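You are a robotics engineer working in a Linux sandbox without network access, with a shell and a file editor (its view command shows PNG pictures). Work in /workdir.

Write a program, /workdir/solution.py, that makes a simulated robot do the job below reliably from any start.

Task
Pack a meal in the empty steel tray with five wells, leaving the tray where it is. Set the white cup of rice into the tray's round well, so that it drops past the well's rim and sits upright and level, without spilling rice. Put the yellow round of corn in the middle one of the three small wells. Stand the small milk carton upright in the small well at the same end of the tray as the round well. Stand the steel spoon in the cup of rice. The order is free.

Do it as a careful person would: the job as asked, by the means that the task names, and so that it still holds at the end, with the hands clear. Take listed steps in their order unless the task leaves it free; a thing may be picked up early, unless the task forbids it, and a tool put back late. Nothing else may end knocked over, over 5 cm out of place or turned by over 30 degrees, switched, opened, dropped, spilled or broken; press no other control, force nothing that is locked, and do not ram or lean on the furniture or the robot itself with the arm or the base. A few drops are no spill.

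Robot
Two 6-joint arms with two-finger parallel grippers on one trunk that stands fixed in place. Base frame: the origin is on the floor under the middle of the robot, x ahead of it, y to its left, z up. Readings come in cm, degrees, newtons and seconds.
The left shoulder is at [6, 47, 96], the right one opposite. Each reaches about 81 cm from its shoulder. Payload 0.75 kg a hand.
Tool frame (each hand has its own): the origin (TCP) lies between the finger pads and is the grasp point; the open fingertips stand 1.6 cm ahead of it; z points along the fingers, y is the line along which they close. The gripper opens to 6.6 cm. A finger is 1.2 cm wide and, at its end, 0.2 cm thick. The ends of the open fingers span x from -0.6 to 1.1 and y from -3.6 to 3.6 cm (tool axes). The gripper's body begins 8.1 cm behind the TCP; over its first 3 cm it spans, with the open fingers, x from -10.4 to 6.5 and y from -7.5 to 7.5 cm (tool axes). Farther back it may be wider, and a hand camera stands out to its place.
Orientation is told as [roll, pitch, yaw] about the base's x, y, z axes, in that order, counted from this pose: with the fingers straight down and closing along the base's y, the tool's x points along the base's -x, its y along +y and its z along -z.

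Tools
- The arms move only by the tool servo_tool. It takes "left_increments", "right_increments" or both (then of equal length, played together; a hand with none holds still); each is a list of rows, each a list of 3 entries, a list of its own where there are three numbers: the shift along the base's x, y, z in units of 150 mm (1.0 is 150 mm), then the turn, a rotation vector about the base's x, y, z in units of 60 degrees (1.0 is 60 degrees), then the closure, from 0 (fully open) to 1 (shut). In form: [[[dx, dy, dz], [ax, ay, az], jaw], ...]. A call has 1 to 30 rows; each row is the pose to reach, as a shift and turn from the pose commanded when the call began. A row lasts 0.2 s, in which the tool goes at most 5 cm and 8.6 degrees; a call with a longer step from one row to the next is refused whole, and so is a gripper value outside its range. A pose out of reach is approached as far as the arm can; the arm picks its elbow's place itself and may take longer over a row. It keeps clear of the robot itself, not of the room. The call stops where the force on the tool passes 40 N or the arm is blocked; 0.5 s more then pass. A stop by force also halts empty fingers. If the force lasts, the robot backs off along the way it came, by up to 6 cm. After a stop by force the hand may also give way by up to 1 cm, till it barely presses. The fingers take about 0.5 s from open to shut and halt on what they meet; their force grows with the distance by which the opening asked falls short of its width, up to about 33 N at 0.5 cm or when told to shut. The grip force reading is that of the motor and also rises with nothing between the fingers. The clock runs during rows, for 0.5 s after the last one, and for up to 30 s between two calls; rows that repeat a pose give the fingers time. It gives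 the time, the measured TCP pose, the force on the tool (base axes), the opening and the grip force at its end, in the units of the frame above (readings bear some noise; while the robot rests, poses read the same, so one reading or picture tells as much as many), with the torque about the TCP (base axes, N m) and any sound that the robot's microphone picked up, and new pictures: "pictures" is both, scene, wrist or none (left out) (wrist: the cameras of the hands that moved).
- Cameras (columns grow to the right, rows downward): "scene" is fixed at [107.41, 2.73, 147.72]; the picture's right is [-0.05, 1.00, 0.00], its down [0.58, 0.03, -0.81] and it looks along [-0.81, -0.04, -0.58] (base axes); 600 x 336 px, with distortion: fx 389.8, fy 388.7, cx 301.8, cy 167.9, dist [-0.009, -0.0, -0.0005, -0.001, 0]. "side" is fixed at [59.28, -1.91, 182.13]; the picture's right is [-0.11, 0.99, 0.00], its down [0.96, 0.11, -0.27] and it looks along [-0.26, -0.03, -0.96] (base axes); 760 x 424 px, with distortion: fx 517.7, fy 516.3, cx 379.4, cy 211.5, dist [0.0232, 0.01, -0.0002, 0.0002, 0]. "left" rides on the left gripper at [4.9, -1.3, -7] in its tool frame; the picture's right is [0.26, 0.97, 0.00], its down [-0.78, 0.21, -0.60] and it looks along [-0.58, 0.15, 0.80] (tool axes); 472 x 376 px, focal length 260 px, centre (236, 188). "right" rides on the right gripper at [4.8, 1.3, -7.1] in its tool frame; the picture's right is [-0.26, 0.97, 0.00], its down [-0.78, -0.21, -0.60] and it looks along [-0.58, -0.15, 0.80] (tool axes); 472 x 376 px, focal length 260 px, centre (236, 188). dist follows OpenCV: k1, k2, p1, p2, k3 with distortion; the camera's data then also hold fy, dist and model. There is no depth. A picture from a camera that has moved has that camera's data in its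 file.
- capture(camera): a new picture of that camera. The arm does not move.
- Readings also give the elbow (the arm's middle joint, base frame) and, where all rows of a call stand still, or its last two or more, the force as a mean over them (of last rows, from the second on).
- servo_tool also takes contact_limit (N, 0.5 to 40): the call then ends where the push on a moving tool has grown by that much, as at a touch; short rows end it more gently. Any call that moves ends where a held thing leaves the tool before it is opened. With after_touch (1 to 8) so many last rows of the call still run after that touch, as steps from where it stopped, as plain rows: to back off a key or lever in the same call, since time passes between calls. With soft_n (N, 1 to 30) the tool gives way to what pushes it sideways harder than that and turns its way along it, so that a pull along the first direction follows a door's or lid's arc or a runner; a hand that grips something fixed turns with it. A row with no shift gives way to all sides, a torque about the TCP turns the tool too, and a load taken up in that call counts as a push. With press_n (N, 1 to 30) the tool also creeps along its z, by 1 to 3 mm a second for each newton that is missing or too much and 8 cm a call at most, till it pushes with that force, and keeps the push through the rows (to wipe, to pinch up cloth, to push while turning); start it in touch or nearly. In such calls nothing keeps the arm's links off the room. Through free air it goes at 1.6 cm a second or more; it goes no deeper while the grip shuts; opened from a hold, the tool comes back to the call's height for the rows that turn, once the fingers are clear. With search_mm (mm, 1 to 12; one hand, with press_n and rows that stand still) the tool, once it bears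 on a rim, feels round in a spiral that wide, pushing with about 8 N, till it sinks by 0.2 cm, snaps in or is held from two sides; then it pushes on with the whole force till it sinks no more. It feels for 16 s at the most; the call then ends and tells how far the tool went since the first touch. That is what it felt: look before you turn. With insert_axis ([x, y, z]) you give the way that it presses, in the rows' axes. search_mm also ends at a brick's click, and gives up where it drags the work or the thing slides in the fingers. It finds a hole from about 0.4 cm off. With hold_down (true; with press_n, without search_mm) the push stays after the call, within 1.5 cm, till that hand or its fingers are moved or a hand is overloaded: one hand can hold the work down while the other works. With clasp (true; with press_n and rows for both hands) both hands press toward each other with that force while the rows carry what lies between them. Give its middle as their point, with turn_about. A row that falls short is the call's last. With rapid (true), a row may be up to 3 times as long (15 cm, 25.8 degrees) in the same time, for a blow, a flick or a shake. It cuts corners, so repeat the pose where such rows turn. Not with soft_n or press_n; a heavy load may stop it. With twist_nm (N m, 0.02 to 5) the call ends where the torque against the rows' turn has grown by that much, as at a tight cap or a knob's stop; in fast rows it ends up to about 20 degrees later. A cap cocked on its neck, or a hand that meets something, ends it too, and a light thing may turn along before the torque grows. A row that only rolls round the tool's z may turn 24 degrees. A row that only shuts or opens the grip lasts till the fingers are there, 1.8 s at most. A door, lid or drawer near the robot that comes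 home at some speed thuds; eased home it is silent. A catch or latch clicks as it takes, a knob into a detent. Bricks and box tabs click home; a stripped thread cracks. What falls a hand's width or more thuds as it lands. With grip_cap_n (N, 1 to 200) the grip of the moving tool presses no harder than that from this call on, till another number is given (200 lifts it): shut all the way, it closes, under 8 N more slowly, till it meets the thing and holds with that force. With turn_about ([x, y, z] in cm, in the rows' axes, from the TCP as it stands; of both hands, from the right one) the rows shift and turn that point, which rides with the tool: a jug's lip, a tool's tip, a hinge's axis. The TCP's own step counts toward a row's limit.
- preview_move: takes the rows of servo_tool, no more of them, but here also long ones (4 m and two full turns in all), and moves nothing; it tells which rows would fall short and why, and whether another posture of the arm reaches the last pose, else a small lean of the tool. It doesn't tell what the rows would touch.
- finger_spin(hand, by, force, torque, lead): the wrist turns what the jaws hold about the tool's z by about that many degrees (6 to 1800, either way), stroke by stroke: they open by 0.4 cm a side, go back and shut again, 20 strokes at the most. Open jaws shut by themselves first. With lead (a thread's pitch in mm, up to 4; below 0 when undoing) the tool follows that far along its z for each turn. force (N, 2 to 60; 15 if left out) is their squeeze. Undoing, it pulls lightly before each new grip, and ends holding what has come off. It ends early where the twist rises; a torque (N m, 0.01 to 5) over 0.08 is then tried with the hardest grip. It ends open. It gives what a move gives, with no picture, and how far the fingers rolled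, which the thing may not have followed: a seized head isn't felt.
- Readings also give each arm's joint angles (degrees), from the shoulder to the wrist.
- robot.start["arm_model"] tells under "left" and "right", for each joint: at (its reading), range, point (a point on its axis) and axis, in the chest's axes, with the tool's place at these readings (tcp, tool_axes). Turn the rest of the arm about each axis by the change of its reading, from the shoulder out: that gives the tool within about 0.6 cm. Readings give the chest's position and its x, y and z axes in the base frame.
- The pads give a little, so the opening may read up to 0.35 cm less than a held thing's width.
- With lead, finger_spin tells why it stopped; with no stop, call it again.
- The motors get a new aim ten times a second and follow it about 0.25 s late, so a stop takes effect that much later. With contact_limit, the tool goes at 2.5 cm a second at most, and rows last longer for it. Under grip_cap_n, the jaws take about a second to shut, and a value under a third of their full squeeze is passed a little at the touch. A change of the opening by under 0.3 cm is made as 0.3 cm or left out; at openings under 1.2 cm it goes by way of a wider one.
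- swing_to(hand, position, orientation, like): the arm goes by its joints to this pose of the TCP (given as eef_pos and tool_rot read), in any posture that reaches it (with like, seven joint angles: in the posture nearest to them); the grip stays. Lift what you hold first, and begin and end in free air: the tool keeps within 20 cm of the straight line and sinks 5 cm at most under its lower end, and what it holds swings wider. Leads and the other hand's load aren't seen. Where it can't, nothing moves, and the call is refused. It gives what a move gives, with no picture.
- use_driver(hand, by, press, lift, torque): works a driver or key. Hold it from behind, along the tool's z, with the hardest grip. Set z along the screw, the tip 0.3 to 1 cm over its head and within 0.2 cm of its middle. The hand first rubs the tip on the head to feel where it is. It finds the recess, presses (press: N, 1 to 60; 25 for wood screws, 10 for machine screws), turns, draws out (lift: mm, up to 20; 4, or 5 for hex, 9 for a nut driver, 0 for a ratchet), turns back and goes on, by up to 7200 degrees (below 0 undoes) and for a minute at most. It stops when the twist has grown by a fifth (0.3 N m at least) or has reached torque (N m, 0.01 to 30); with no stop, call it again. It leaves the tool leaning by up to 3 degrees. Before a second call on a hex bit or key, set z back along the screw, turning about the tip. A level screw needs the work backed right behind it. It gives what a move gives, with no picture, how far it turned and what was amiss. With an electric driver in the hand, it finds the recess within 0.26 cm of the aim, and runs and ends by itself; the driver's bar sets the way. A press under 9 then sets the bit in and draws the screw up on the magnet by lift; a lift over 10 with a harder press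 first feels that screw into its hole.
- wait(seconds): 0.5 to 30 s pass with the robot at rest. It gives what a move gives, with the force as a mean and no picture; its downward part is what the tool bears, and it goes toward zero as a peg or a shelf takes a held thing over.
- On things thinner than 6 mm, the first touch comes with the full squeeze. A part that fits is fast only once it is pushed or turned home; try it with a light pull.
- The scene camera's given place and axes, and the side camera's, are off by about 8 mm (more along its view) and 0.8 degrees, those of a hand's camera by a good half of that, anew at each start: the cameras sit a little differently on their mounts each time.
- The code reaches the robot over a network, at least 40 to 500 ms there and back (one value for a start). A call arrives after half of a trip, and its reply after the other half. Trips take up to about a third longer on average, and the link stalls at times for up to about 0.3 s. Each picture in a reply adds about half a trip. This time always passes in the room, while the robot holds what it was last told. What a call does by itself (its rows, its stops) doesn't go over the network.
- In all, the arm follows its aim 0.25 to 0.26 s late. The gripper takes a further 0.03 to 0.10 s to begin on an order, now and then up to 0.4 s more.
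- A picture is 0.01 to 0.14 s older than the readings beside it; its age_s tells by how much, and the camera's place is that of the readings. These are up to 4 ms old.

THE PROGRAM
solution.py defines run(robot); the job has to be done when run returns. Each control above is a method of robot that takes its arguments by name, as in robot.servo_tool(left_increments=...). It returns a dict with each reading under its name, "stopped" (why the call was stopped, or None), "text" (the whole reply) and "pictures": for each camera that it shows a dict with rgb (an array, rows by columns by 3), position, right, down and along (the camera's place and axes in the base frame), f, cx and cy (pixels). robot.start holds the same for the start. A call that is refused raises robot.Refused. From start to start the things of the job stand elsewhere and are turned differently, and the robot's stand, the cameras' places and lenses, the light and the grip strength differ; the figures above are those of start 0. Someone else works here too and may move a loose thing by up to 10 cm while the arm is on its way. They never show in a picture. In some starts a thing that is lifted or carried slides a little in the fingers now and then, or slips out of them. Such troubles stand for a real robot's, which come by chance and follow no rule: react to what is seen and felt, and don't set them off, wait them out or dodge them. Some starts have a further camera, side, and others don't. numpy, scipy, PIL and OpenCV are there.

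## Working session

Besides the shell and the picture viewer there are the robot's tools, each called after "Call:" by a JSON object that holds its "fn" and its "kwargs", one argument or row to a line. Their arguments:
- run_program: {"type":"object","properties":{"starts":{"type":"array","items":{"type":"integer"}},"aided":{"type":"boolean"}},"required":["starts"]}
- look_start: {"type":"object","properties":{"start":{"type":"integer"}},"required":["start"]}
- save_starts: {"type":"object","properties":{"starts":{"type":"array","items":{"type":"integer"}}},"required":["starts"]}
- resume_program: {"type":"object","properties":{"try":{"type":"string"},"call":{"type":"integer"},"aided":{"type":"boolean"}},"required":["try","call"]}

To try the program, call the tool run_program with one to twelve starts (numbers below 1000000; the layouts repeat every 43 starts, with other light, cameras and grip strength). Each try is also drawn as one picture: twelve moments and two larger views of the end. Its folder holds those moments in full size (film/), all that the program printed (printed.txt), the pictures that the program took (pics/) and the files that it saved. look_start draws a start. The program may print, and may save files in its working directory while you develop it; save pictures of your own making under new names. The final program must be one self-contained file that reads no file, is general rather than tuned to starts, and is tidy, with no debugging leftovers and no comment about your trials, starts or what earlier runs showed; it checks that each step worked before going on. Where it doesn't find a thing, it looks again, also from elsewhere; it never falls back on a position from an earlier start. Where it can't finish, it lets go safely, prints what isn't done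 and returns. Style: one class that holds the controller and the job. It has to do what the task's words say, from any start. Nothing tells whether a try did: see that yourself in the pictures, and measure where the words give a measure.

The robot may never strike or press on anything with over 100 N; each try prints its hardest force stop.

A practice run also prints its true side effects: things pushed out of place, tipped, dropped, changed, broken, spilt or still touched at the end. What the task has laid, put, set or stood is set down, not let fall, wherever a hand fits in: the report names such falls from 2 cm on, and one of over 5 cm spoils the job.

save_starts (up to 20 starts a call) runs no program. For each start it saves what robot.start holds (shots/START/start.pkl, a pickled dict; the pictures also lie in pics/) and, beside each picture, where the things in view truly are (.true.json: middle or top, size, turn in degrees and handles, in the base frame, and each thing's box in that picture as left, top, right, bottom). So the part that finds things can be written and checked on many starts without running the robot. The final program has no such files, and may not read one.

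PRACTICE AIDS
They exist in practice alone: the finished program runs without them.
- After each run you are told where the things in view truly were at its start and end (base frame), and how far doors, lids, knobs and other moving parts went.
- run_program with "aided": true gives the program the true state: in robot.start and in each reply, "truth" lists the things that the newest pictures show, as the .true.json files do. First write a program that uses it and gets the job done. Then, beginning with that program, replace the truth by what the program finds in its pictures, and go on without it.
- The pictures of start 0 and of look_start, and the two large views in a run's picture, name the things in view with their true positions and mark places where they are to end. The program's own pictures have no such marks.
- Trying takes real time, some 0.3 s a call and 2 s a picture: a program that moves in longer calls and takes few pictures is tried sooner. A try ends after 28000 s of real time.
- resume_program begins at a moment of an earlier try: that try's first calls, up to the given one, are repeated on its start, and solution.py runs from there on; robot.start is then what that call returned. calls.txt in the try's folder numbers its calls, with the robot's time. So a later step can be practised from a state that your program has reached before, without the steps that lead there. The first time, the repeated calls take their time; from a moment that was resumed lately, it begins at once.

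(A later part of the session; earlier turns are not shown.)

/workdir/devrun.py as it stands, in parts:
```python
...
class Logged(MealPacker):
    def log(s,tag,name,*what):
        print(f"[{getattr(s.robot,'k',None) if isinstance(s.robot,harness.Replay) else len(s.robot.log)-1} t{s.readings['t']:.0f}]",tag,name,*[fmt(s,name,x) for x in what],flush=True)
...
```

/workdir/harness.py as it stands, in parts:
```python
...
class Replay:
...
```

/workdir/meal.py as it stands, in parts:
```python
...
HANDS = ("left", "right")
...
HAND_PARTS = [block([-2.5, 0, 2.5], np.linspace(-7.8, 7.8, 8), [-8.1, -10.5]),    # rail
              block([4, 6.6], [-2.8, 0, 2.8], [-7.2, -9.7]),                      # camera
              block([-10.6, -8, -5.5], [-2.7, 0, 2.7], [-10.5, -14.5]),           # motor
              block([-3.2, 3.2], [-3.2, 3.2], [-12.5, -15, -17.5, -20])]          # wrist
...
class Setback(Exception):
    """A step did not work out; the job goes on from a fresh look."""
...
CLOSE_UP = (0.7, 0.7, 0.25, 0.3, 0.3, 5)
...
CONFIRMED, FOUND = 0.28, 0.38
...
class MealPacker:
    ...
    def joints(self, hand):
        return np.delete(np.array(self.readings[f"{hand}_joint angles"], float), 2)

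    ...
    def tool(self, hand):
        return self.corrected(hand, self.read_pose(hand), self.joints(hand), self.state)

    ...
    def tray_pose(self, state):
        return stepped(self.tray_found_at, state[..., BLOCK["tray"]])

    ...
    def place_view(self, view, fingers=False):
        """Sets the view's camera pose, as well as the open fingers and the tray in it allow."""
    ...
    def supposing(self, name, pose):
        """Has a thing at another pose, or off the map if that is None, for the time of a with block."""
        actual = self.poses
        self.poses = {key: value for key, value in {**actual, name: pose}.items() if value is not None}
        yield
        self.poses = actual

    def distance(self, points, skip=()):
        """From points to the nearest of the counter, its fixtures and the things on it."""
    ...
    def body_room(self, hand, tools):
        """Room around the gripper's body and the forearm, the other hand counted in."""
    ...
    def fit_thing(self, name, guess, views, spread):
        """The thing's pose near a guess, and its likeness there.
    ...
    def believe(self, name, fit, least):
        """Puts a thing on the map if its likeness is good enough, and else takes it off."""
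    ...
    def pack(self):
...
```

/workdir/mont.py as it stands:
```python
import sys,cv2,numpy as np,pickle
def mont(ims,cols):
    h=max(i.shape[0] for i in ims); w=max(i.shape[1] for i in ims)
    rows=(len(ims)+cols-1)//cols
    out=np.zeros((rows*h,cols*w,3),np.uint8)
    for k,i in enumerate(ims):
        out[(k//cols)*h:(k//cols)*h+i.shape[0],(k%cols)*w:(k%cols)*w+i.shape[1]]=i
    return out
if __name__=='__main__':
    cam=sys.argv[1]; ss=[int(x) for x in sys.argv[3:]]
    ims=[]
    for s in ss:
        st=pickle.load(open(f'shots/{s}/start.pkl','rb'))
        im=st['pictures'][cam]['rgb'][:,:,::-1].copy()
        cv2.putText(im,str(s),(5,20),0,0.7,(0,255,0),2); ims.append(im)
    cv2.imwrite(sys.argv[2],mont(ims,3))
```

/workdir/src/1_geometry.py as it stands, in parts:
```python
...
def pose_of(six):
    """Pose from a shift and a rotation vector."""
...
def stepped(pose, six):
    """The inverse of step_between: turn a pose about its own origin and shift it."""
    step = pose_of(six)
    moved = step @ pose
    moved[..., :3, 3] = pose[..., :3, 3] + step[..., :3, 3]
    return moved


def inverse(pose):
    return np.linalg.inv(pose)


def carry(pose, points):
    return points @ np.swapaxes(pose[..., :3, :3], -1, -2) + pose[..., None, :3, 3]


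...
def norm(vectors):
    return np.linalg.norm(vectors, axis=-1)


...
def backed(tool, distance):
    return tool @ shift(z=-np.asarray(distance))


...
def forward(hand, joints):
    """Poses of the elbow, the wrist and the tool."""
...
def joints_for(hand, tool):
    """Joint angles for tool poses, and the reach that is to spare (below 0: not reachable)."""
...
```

```bash
cd /workdir && cut -c1-190 runs/014_start6/out.txt | head -80
```

```text
[28 t64] believe corn [53.83 26.82 86.76] y-0 t0 TRUE d[ 0.53  0.42 -0.04] y23 t0 0.56
[28 t64] believe cup [ 50.36 -26.82  88.54] y0 t0 TRUE d[ 0.96 -0.02  0.04] y173 t0 0.61
[28 t64] believe carton [41.02 20.96 89.69] y-4 t0 TRUE d[ 0.52  0.36 -0.01] y-4 t0 0.38
[28 t64] believe spoon [37.97 -1.4  85.31] y96 t0 TRUE d[ 0.77 -0.    0.11] y96 t3 0.46
[28 t64] plan corn left m0.94 pick[53.71 26.93 88.47] t35 put[60.64  6.29 90.  ] t35 e1.2 
[30 t80] believe corn [53.68 26.81 86.75] y-1 t0 TRUE d[ 0.38  0.41 -0.05] y23 t0 0.52
[33 t84] believe corn [53.71 26.78 86.73] y-1 t0 TRUE d[ 0.41  0.38 -0.07] y23 t0 0.51
[37 t90] at grip corn [-0.09  0.02 -0.03  0.03  0.24 -0.01]
[38 t92] shut corn 4.65 6.70
[40 t95] load corn [53.86 26.73 93.49] y-0 t2 TRUE d[ 0.36  0.43 -0.11] y24 t2 0.54 [-0.13 -0.12  0.03  0.17 -0.85 -0.15] 4.65
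[44 t99] load corn [59.74  7.38 95.03] y14 t2 TRUE d[0.44 0.58 0.13] y38 t1 0.51 [ 0.1  -0.03 -0.09 -0.03  0.59  0.02] 4.65
[44 t99] put plan corn left m0.91 pick[59.77  7.36 96.71] t33 put[60.79  6.22 89.98] t35 e1.2 
[48 t106] at put corn [-0.01 -0.06  0.19  0.32  0.04 -0.32] 4.30
[55 t116] believe corn [60.83  6.38 87.56] y14 t1 TRUE d[0.53 0.68 0.46] y38 t0 0.53
[55 t116] plan cup right m0.54 pick[ 46.09 -25.21  91.49] t40 put[60.65 -4.53 91.76] t40 e0 
[59 t130] believe cup [ 50.02 -26.83  88.71] y0 t0 TRUE d[ 0.62 -0.03  0.21] y173 t0 0.64
[61 t132] believe cup [ 50.05 -26.7   88.76] y0 t0 TRUE d[0.65 0.1  0.26] y173 t0 0.47
[67 t140] at grip cup [ 0.08  0.19  0.05  0.07 -0.26  0.15]
[68 t142] shut cup 1.62 26.10
[70 t145] load cup [ 50.67 -26.45  95.54] y0 t1 TRUE d[ 0.77 -0.05  0.24] y175 t6 0.56 [ 0.46  0.21  0.54 -0.3   2.09 -2.55] 1.53
[74 t149] load cup [62.96 -8.04 95.77] y-2 t0 TRUE d[0.76 0.16 0.57] y173 t4 0.61 [ 0.18  0.03  0.08 -0.23  1.96 -0.11] 1.53
[74 t149] put plan cup right m-1.00 pick[58.68 -6.27 99.09] t36 put[61.99 -2.68 92.16] t36 e0 
Setback: the cup can't be set down as it is held.
[79 t155] load cup [ 42.91 -19.81  94.43] y-3 t7 TRUE d[ 0.11 -0.61  0.43] y173 t4 0.51 [-0.78 -0.41 -0.32  1.06 -2.61  3.72] 1.50
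[79 t155] put plan cup right m1.00 pick[ 39.27 -17.56  98.  ] t33 put[ 41.65 -23.1   91.8 ] t39 e0 RELAY
[84 t163] load cup [ 43.11 -18.8   96.21] y91 t3 TRUE d[ 0.81 -0.3   0.41] y-95 t5 0.51 [ 0.64  0.09  0.38  1.42  3.7  -1.13] 1.50
[84 t163] put plan cup right m1.00 pick[ 41.56 -23.22  99.4 ] t38 put[ 41.7  -23.32  91.71] t35 e0 RELAY
[92 t177] at put cup [-0.04 -0.09  0.35  0.38 -0.18  0.13] 8.80
[99 t184] believe corn [60.84  6.44 87.57] y14 t3 TRUE d[0.54 0.74 0.47] y38 t0 0.47
[99 t184] believe cup [ 43.56 -18.74  88.86] y90 t1 TRUE d[0.86 0.06 0.36] y-96 t0 0.61
[99 t184] plan cup right m0.60 pick[ 39.25 -17.1   91.74] t40 put[60.64 -4.68 91.76] t40 e0 
[101 t189] believe cup [ 43.29 -18.94  88.81] y90 t1 TRUE d[ 0.59 -0.14  0.31] y-96 t0 0.60
[104 t193] believe cup [ 43.26 -18.79  88.82] y90 t1 TRUE d[0.56 0.01 0.32] y-96 t0 0.50
[110 t200] at grip cup [ 0.11  0.21  0.11 -0.03 -0.06  0.28]
[111 t203] shut cup 1.62 23.60
[112 t206] stop right stopped in row 8 (right hand): the held thing left the tool; the commanded pose is now the [ 34.1  -0.9 113.6  31.1  36.5 139.6]
Setback: the right arm stopped in row 8 (right hand): the held thing left the tool.
[123 t226] believe cup [ 39.89 -16.27  88.61] y-0 t0 TRUE d[ 0.69 -0.17  0.11] y-68 t0 0.56
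[123 t226] plan cup right m0.51 pick[ 35.62 -14.65  91.57] t40 put[60.76 -4.62 91.76] t40 e0 
[125 t233] believe cup [ 39.72 -16.31  88.84] y-0 t0 TRUE d[ 0.52 -0.21  0.34] y-68 t0 0.60
[128 t236] believe cup [ 39.72 -16.21  88.88] y-0 t0 TRUE d[ 0.52 -0.11  0.38] y-68 t0 0.49
[131 t241] at grip cup [-0.03  0.03 -0.03 -0.07  0.12  0.05]
[132 t243] shut cup 1.61 23.60
[134 t246] load cup [ 40.   -15.99  96.06] y0 t2 TRUE d[ 0.7  -0.09  0.36] y-69 t2 0.51 [ 0.17  0.27  0.12 -1.86  0.38 -2.2 ] 1.60
[138 t250] load cup [63.37 -7.28 95.52] y-1 t3 TRUE d[0.77 0.12 0.62] y-71 t6 0.58 [ 0.22  0.08  0.45  0.14  2.84 -0.53] 1.51
[138 t250] put plan cup right m-1.00 pick[59.02 -5.72 99.03] t39 put[62.11 -2.75 92.36] t37 e0 
Setback: the cup can't be set down as it is held.
[143 t257] load cup [ 43.18 -20.01  94.18] y-5 t5 TRUE d[ 0.18 -1.01 -0.12] y-72 t5 0.49 [-1.26 -0.04 -0.22 -1.53 -2.84  3.97] 1.50
[143 t257] put plan cup right m1.00 pick[ 39.51 -17.47  98.38] t36 put[ 39.37 -16.97  92.55] t40 e0 RELAY
[149 t269] at put cup [-0.15 -0.03 -0.02  0.01 -0.21  0.25] 8.40
[156 t276] believe corn [60.77  6.52 87.64] y14 t5 TRUE d[0.47 0.82 0.54] y38 t0 0.53
[156 t276] believe cup [ 44.02 -17.85  88.87] y0 t1 TRUE d[ 0.72 -0.15  0.37] y-67 t0 0.72
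[156 t276] plan cup right m0.59 pick[ 39.78 -16.19  91.83] t39 put[60.67 -4.68 91.76] t40 e0 
[158 t280] believe cup [ 43.71 -18.    88.8 ] y0 t1 TRUE d[ 0.41 -0.3   0.3 ] y-67 t0 0.59
[161 t283] believe cup [ 43.73 -17.88  88.87] y0 t1 TRUE d[ 0.43 -0.18  0.37] y-67 t0 0.52
[166 t290] at grip cup [-0.09  0.08  0.   -0.12 -0.03  0.07]
[167 t292] shut cup 1.60 23.30
[169 t295] load cup [ 44.12 -17.74  96.  ] y0 t4 TRUE d[ 0.62 -0.14  0.4 ] y-68 t1 0.54 [ 0.2   0.23  0.08 -1.97 -0.08 -2.51] 1.60
[173 t299] load cup [63.33 -7.36 94.8 ] y-0 t2 TRUE d[0.73 0.04 0.6 ] y-69 t6 0.59 [ 0.29  0.09  0.59  0.91  2.82 -0.81] 1.48
[173 t299] put plan cup right m-1.00 pick[58.96 -5.83 98.38] t39 put[62.   -2.76 92.38] t38 e0 
Setback: the cup can't be set down as it is held.
[178 t306] load cup [ 43.38 -19.1   95.45] y-1 t2 TRUE d[ 0.68 -0.2   0.45] y-70 t5 0.50 [ 0.19  0.1   0.09 -1.11  2.8  -0.31] 1.48
[178 t306] put plan cup right m1.00 pick[ 39.03 -17.46  99.04] t37 put[ 39.25 -17.32  92.17] t35 e0 RELAY
[184 t318] at put cup [ 0.01 -0.05  0.51  0.38 -0.46  0.11] 7.10
[191 t325] believe corn [60.77  6.49 87.67] y13 t7 TRUE d[0.47 0.79 0.57] y38 t0 0.54
[191 t325] believe cup [ 43.65 -18.88  88.94] y0 t1 TRUE d[ 0.85 -0.08  0.44] y-69 t0 0.72
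[191 t325] plan cup right m0.60 pick[ 39.36 -17.25  91.85] t40 put[60.65 -4.71 91.76] t40 e0 
[193 t329] believe cup [ 43.31 -19.06  88.78] y0 t1 TRUE d[ 0.51 -0.26  0.28] y-69 t0 0.60
[196 t332] believe cup [ 43.32 -18.94  88.81] y-0 t1 TRUE d[ 0.52 -0.14  0.31] y-69 t0 0.50
[201 t339] at grip cup [-0.    0.06 -0.01 -0.08  0.04  0.1 ]
[202 t341] shut cup 1.61 25.60
[204 t344] load cup [ 43.75 -18.73  95.83] y-0 t3 TRUE d[ 0.65 -0.13  0.33] y-69 t2 0.58 [ 0.16  0.22  0.18 -1.57  0.48 -2.03] 1.58
[208 t348] load cup [63.03 -7.51 95.34] y-1 t1 TRUE d[0.73 0.19 0.54] y-70 t5 0.59 [ 0.07 -0.    0.09  0.01  1.24  0.1 ] 1.58
[208 t348] put plan cup right m0.05 pick[58.88 -5.74 98.74] t39 put[60.71 -4.63 92.17] t39 e0 
[217 t362] at put cup [ 0.07  0.38  0.65  1.09 -0.33 -0.12] 2.70
[224 t370] believe corn [61.03  6.25 87.26] y14 t6 TRUE d[0.53 0.45 0.16] y38 t0 0.46
[224 t370] believe cup [64.36 -6.33 89.26] y-1 t1 TRUE d[0.46 0.07 0.36] y-70 t0 0.63
[224 t370] plan carton left m1.00 pick[40.86 20.97 93.75] t35 put[45.34  3.   93.8 ] t35 e0 RELAY
[228 t382] believe carton [40.97 20.75 89.6 ] y-6 t0 TRUE d[ 0.47  0.15 -0.1 ] y-4 t0 0.48
[230 t384] believe carton [41.   20.71 89.61] y-6 t1 TRUE d[ 0.5   0.11 -0.09] y-4 t0 0.51
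```

```bash
cd /workdir && cut -c1-200 runs/014_start6/out.txt | tail -22; cat calls.py; cat > t21.py <<'E'
from dv import *
import devrun,sys,io,contextlib
r=harness.Replay(sys.argv[1]); m=devrun.Logged(r); K=int(sys.argv[2])
r.log=r.log[:K+1]
with contextlib.redirect_stdout(io.StringIO()):
    try: m.pack()
    except harness.End as e: pass
print(r.k)
pickle.dump({k:v for k,v in m.__dict__.items() if k!='robot'},open(sys.argv[3],'wb'))
E
```

```text
[262 t438] at grip carton [-0.01  0.01 -0.06  0.01  0.06  0.24]
[263 t442] shut carton 3.11 4.10
[265 t444] load carton [45.92  2.99 95.8 ] y0 t2 TRUE d[ 0.82  0.29 -0.  ] y0 t3 0.61 [-0.31 -0.04  0.28 -0.16 -1.15 -0.76] 3.11
[269 t448] load carton [55.27 -0.95 96.43] y-31 t1 TRUE d[0.87 0.15 0.03] y-32 t3 0.44 [-0.    0.07 -0.04 -0.79 -0.25 -0.28] 3.09
[269 t448] put plan carton left m1.00 pick[ 55.    -0.89 100.37] t43 put[55.73 -1.61 93.99] t44 e0 
[275 t460] at put carton [ 0.06 -0.07 -1.26 -1.28 -1.44 -0.14] 5.10
[282 t470] believe corn [61.17  6.34 87.06] y15 t6 TRUE d[ 0.67  0.54 -0.04] y39 t0 0.46
[282 t470] believe cup [64.19 -5.76 89.3 ] y-1 t1 TRUE d[0.29 0.64 0.4 ] y-70 t0 0.57
[282 t470] believe carton [55.69 -1.77 89.45] y-26 t2 TRUE d[ 0.49  0.13 -0.65] y-32 t0 0.36
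[282 t470] plan spoon right m1.00 pick[38.35 -4.83 86.69] t30 put[ 62.04 -11.59  96.12] t80 e0.0 
[285 t481] believe spoon [37.79 -1.59 85.37] y97 t0 TRUE d[ 0.59 -0.19  0.17] y96 t3 0.52
[287 t483] believe spoon [37.76 -1.5  85.34] y97 t0 TRUE d[ 0.56 -0.1   0.14] y96 t3 0.59
[291 t492] at grip spoon [ 0.2   0.21  0.22  0.6  -0.49  0.01]
[292 t494] shut spoon 0.95 21.20
[294 t496] load spoon [37.95 -1.58 91.43] y97 t2 TRUE d[ 0.55 -0.18  0.13] y96 t3 0.54 [-0.14 -0.29 -0.04  0.25 -1.24 -1.05] 0.95
[300 t512] load spoon [ 62.13  -9.72 101.65] y71 t111 TRUE d[0.53 0.08 0.35] y72 t110 0.49 [ 0.57 -0.08 -0.14  0.12  1.58  0.37] 0.92
[300 t512] put plan spoon right m1.00 pick[ 61.37 -12.13 103.54] t80 put[ 62.15 -11.63  95.29] t79 e0.0 
[307 t525] at put spoon [ 0.13  0.08 -0.01  0.6   0.46 -0.39] 8.10
[309 t528] stop right stopped in row 9 (right hand): the force on the tool passed its limit at 40 N (the reading [ 13.4  39.6  84.7 102.3  61.6  60.3]
Setback: the right arm stopped in row 9 (right hand): the force on the tool passed its limit at 40 N (the readings are from after the stop).
The meal is packed.
cpu 47 t 539.1
import sys,pickle,numpy as np
np.set_printoptions(precision=2,suppress=True,linewidth=200)
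log=pickle.load(open(sys.argv[1]+'/log.pkl','rb')); a,b=int(sys.argv[2]),int(sys.argv[3])
for k in range(a,min(b+1,len(log))):
    n,kw,r=log[k]
    if n=='capture':
        tr={t['name'][:8]:(t.get('centre'),t.get('yaw'),t.get('tilt')) for t in r.get('truth') or [] if len(sys.argv)>4 and sys.argv[4] in t['name'] and 'centre' in t}
        print(k,'capture',kw['camera'],tr); continue
    hs=[h for h in('left','right') if f'{h}_increments' in kw]
    for h in hs:
        rows=kw[f'{h}_increments']; e=rows[-1]
        print(k,h[0],len(rows),'cmd',np.array(e[0])*15,np.array(e[1])*60,round(e[2],2),'->',np.array(r[h+'_eef_pos']),np.array(r[h+'_tool_rot']),'F',np.array(r[h+'_force']),'w',r[h+'_grip_width'],r[h+'_grasp_force'],r['stopped'] or '',{k:v for k,v in r.items() if 'sound' in k} or '')
```

```bash
cd /workdir && python calls.py runs/014_start6 304 314 | cut -c1-330; python t21.py runs/014_start6 309 /tmp/m6.pkl; cat > t22.py <<'E'
from dv import *
m=MealPacker.__new__(MealPacker); m.__dict__.update(pickle.load(open('/tmp/m6.pkl','rb')))
t=m.tool('right'); print(t, m.station)
for d in (-6,-4,-2,0,2):
    T=backed(t,d)[None]
    print(d,m.body_room('right',T),[m.distance(carry(T,p)).min().round(1) for p in HAND_PARTS], joints_for('right',T))
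e,w,_=forward('right',m.joints('right')); print(e[:3,3],w[:3,3])
E
python t22.py
```

```text
304 r 5 cmd [-0.12 -0.14 -2.64] [-0.05  0.38 -0.05] 1.0 -> [ 62.36 -12.51  99.76] [ -33.5   81.7 -142.5] F [3.9 2.4 4.7] w 0.92 21.8  
305 r 2 cmd [ 0.21 -0.2  -0.48] [ 0.05  0.49 -0.63] 1.0 -> [ 62.32 -12.56  99.3 ] [ -34.9   81.5 -144. ] F [0.2 0.  3.8] w 0.92 21.7  
306 r 5 cmd [ 0.27 -0.15 -2.02] [ 0.03  0.19 -0.55] 1.0 -> [ 62.59 -12.63  97.41] [ -37.6   81.2 -147.3] F [3.9 1.7 5.9] w 0.92 21.8  
307 r 15 cmd [0. 0. 0.] [0. 0. 0.] 1.0 -> [ 62.82 -12.67  96.81] [ -41.2   81.4 -151.4] F [-10.2  -3.3   8.1] w 0.92 22.8  
308 r 3 cmd [0. 0. 0.] [0. 0. 0.] 0.59 -> [ 62.78 -12.63  96.14] [ -38.3   81.4 -148.4] F [ 4.6 -0.4  4. ] w 2.73 0.0  
309 r 9 cmd [-2.66 -7.39  1.51] [0. 0. 0.] 0.59 -> [ 58.88 -16.8   96.08] [ -42.3   81.1 -149.4] F [-6.  -1.7  0.5] w 2.73 0.1 stopped in row 9 (right hand): the force on the tool passed its limit at 40 N (the readings are from after the stop); the commanded pose is now the measured one 
310 r 9 cmd [0.   0.   8.55] [0. 0. 0.] 0.59 -> [ 59.33 -16.75 102.57] [ -47.1   79.  -154.5] F [-2.6 -2.  -9. ] w 2.73 0.0  
311 r 3 cmd [0. 0. 0.] [0. 0. 0.] 0.0 -> [ 59.32 -16.72 102.67] [ -46.5   79.2 -153.9] F [ 2.1  0.7 -7.8] w 6.59 0.0  
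312 r 25 cmd [-32.53 -15.26   9.79] [-43.99 -97.17 116.14] 0.0 -> [ 27.11 -32.   114.8 ] [ 8.7  3.9 44.4] F [ 1.2 -0.5 -9.3] w 6.59 0.0  
313 r 3 cmd [-0.48 -1.03 -0.18] [-2.91 -1.72  3.42] 0.0 -> [ 26.54 -33.   115.1 ] [ 5.1  4.3 47.9] F [11.8  6.3 11.9] w 6.59 0.1  
310
[[  0.09   0.96   0.27  58.21]
 [  0.17  -0.28   0.94 -15.72]
 [  0.98  -0.03  -0.19  94.45]
 [  0.     0.     0.     1.  ]] [ 58. -31.  85.]
-6 [-0.18] [np.float64(6.9), np.float64(4.6), np.float64(-0.2), np.float64(6.2)] (array([[20.48, 46.31, 74.25, 99.55, 53.05, 61.9 ]]), array([3.86]))
-4 [0.2] [np.float64(7.5), np.float64(6.6), np.float64(0.2), np.float64(6.1)] (array([[18.69, 43.88, 78.25, 99.56, 54.82, 60.3 ]]), array([3.86]))
-2 [0.58] [np.float64(7.2), np.float64(8.6), np.float64(0.6), np.float64(6.1)] (array([[16.82, 41.61, 81.87, 99.29, 56.59, 58.99]]), array([3.93]))
0 [0.97] [np.float64(6.5), np.float64(10.6), np.float64(1.0), np.float64(6.1)] (array([[14.87, 39.5 , 85.15, 98.77, 58.37, 57.93]]), array([4.06]))
2 [1.35] [np.float64(6.4), np.float64(12.6), np.float64(1.3), np.float64(6.2)] (array([[12.83, 37.52, 88.12, 98.03, 60.16, 57.07]]), array([4.24]))
[ 29.1  -41.5  115.29] [ 53.2  -35.75  98.38]
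```

```bash
cd /workdir && cat > t23.py <<'E'
from dv import *
import sys,io,contextlib,copy
class M(MealPacker):
    def take_view(s,name,fingers=False):
        v=super().take_view(name,fingers)
        if s.tray_found_at is not None and s.station is not None:
            out=[]
            if name not in HANDS or s.held:
              for six in ((1.5,0,0,0,0,0),(0,3,0,0,0,0),(0,9.3,0,0,0,0),(2,2,0,0,0,8)):
                st,cv,t0,p0,f=s.state.copy(),s.covariance.copy(),s.tray_found_at,v.pose,v.tray_fit
                s.tray_found_at=t0@pose_of(six); s.place_view(v); out.append(round(v.tray_fit or 0,2))
                s.state,s.covariance,s.tray_found_at,v.pose,v.tray_fit=st,cv,t0,p0,f; s.poses['tray']=s.tray_pose(st)
              print(s.robot.k,name,[h[0] for h in s.held.values()],v.tray_fit and round(v.tray_fit,2),[float(o) for o in out],file=sys.stderr)
        return v
for run in sys.argv[1:]:
    r=harness.Replay(run); m=M(r)
    with contextlib.redirect_stdout(io.StringIO()):
        try: m.pack()
        except harness.End as e: pass
E
python t23.py runs/014_start1 2>&1 | cut -c1-100 > /tmp/a & python t23.py runs/014_start4 2>&1 | cut -c1-100 > /tmp/b; wait; paste /tmp/a /tmp/b | column -t -s $'\t'
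```

```text
bash: column: command not found
```

```bash
cd /workdir && paste /tmp/a /tmp/b
```

```text
37 left ['corn'] 0.66 [0.56, 0.3, 0.33, 0.4]	40 left ['corn'] None [0.0, 0.0, 0.0, 0.0]
39 left ['corn'] 0.52 [0.24, 0.29, 0.31, 0.17]	42 left ['corn'] 0.62 [0.3, 0.22, 0.35, 0.01]
40 scene ['corn'] 0.59 [0.41, 0.44, 0.46, 0.21]	43 scene ['corn'] 0.61 [0.56, 0.3, 0.27, 0.18]
41 side ['corn'] 0.64 [0.39, 0.23, 0.16, 0.09]	44 side ['corn'] 0.7 [0.42, 0.24, 0.4, 0.21]
52 scene [] 0.64 [0.44, 0.38, 0.44, 0.23]	55 scene [] 0.63 [0.5, 0.29, 0.25, 0.2]
53 side [] 0.64 [0.43, 0.32, 0.24, 0.23]	56 side [] 0.7 [0.43, 0.28, 0.43, 0.22]
64 right ['cup'] None [0.0, 0.0, 0.0, 0.0]	68 right ['cup'] None [0.0, 0.0, 0.0, 0.0]
66 right ['cup'] None [0.0, 0.0, 0.0, 0.0]	70 right ['cup'] None [0.0, 0.0, 0.0, 0.0]
67 scene ['cup'] 0.61 [0.39, 0.36, 0.4, 0.21]	71 scene ['cup'] 0.59 [0.49, 0.23, 0.25, 0.13]
68 side ['cup'] 0.64 [0.5, 0.3, 0.27, 0.28]	72 side ['cup'] 0.62 [0.45, 0.18, 0.46, 0.27]
82 scene [] 0.62 [0.42, 0.39, 0.43, 0.27]	85 scene [] 0.65 [0.6, 0.27, 0.29, 0.17]
83 side [] 0.63 [0.47, 0.35, 0.28, 0.2]	86 side [] 0.63 [0.44, 0.19, 0.46, 0.28]
100 scene [] 0.62 [0.43, 0.4, 0.46, 0.28]	98 right ['carton'] 0.76 [0.0, 0.0, 0.0, 0.0]
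101 side [] 0.65 [0.46, 0.38, 0.29, 0.25]	100 right ['carton'] 0.57 [0.44, 0.2, 0.64, 0.0]
115 left ['carton'] None [0.0, 0.0, 0.0, 0.0]	101 scene ['carton'] 0.64 [0.54, 0.26, 0.3, 0.15]
117 left ['carton'] None [0.0, 0.0, 0.0, 0.0]	102 side ['carton'] 0.6 [0.38, 0.27, 0.4, 0.22]
118 scene ['carton'] 0.6 [0.39, 0.41, 0.46, 0.25]	117 scene [] 0.64 [0.6, 0.28, 0.3, 0.18]
119 side ['carton'] 0.63 [0.41, 0.37, 0.27, 0.21]	118 side [] 0.63 [0.46, 0.22, 0.44, 0.31]
134 scene [] 0.58 [0.37, 0.4, 0.46, 0.28]	132 right ['spoon'] None [0.0, 0.0, 0.0, 0.0]
135 side [] 0.61 [0.42, 0.36, 0.28, 0.24]	135 right ['spoon'] 0.71 [0.34, 0.29, 0.19, 0.24]
150 right ['spoon'] None [0.0, 0.0, 0.0, 0.0]	136 scene ['spoon'] 0.64 [0.54, 0.28, 0.31, 0.17]
153 right ['spoon'] 0.64 [0.32, 0.29, 0.23, 0.28]	137 side ['spoon'] 0.59 [0.4, 0.29, 0.43, 0.28]
154 scene ['spoon'] 0.59 [0.37, 0.42, 0.43, 0.23]	150 scene [] 0.64 [0.59, 0.25, 0.31, 0.17]
155 side ['spoon'] 0.65 [0.46, 0.39, 0.28, 0.16]	151 side [] 0.6 [0.38, 0.29, 0.43, 0.22]
165 scene [] 0.59 [0.37, 0.41, 0.43, 0.24]	
166 side [] 0.63 [0.45, 0.37, 0.28, 0.24]	
```

```bash
cd /workdir && cat > t24.py <<'E'
"""false locks when the thing is not where it is expected"""
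from dv import *
import sys,io,contextlib
rng=np.random.default_rng(1)
class M(MealPacker):
    def adjust(s,plan):
        name,before=plan.name,s.poses[plan.name]; views=[s.take_view(plan.hand)]
        fit=s.fit_thing(name,before,views,CLOSE_UP); out=[]
        for d in (1.5,2,2.5,3,3,4,4,5,6,8):
            a=rng.uniform(0,6.3); g=stepped(fit[0],(d*np.cos(a),d*np.sin(a),0,0,0,rng.normal()*8))
            with s.supposing(name,g): p,l=s.fit_thing(name,g,views,CLOSE_UP)
            out.append('ok ' if norm(p[:3,3]-fit[0][:3,3])<0.5 else f'{l:.2f}'[1:])
        print(f'{name:6} {fit[1]:.2f}',*out,file=sys.stderr)
        if not s.believe(name,fit,CONFIRMED): raise Setback('x')
        plan.pick=s.poses[name]@inverse(before)@plan.pick
for run in sys.argv[1:]:
    r=harness.Replay(run); m=M(r)
    with contextlib.redirect_stdout(io.StringIO()):
        try: m.pack()
        except harness.End as e: pass
E
python t24.py runs/014_start1 runs/014_start8 > /tmp/a 2>&1 & python t24.py runs/014_start4 runs/014_start10 > /tmp/b 2>&1; wait; cat /tmp/a /tmp/b | sort -s -k1,1 | cut -c1-120
```

```text
carton 0.51 ok  ok  .29 .24 .24 .35 .20 .04 .07 .04
carton 0.54 ok  ok  .30 .31 .25 .24 .19 .25 .11 .00
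carton 0.45 ok  ok  .16 .11 .17 .06 .18 .11 .04 .03
carton 0.50 ok  ok  .12 .20 .04 .22 .14 .07 .06 .00
carton 0.63 ok  ok  .30 .19 .30 .25 .19 .06 .05 .23
carton 0.65 ok  ok  ok  .34 .34 .37 .33 .19 .20 .04
carton 0.58 ok  ok  ok  .20 .01 .21 .01 .10 .08 .13
carton 0.55 ok  ok  .02 .08 ok  .12 .35 .14 .19 .06
carton 0.59 ok  ok  ok  .01 .03 .02 .01 .02 .02 .06
carton 0.59 ok  .18 .21 ok  .11 .21 .30 .02 .02 .02
corn   0.48 ok  ok  ok  .10 .06 .01 .09 .07 .01 .01
corn   0.46 ok  ok  .12 .10 .01 .01 .07 .06 .01 .00
corn   0.54 ok  .22 ok  .06 .01 .01 .01 .01 .00 .00
corn   0.53 ok  ok  ok  .35 .23 .16 .01 .14 .01 .00
corn   0.48 ok  ok  ok  .07 .08 .14 .01 .07 .00 .03
corn   0.48 ok  ok  ok  ok  .47 .01 .04 .02 .01 .01
corn   0.51 ok  ok  ok  .18 .08 .18 .04 .04 .01 .00
corn   0.49 ok  ok  .13 .10 .01 .02 .02 .00 .00 .00
corn   0.53 ok  ok  ok  ok  ok  .01 .05 .03 .01 .02
corn   0.51 ok  ok  ok  .08 ok  .09 .13 .08 .03 .00
corn   0.53 ok  ok  ok  .08 .17 .03 .11 .01 .00 .00
corn   0.50 ok  ok  ok  ok  .15 .09 .01 .03 .04 .01
corn   0.46 ok  ok  .10 ok  .07 .06 .01 .08 .01 .00
corn   0.46 ok  ok  ok  .07 .09 .05 .03 .02 .01 .03
cup    0.65 ok  .27 .24 .22 .17 .12 .11 .04 .09 .03
cup    0.58 ok  ok  ok  .19 .14 .07 .10 .03 .04 .02
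cup    0.62 ok  ok  .19 ok  .18 .15 .13 .01 .03 .11
cup    0.52 ok  ok  .14 .15 .15 .06 .13 .03 .09 .05
cup    0.59 ok  ok  .27 .18 .16 .06 .03 .03 .04 .05
cup    0.45 ok  ok  ok  .10 .09 .11 .14 .05 .07 .02
cup    0.69 ok  ok  ok  .32 .26 .26 .23 .10 .02 .05
cup    0.59 ok  ok  ok  .23 ok  .25 .23 .17 .15 .22
spoon  0.43 .35 .28 .29 .29 .22 .21 .21 .04 .16 .20
spoon  0.49 .45 .10 .40 .40 .23 .13 .09 .07 .04 .17
spoon  0.40 .21 ok  .17 .18 .22 .10 .07 .22 .07 .00
spoon  0.42 .40 .34 .24 .26 .21 .22 .17 .01 .14 .11
spoon  0.47 ok  ok  .27 .24 .43 .11 .14 .16 .02 .05
spoon  0.57 ok  ok  ok  .51 .10 .07 .22 .01 .22 .01
```

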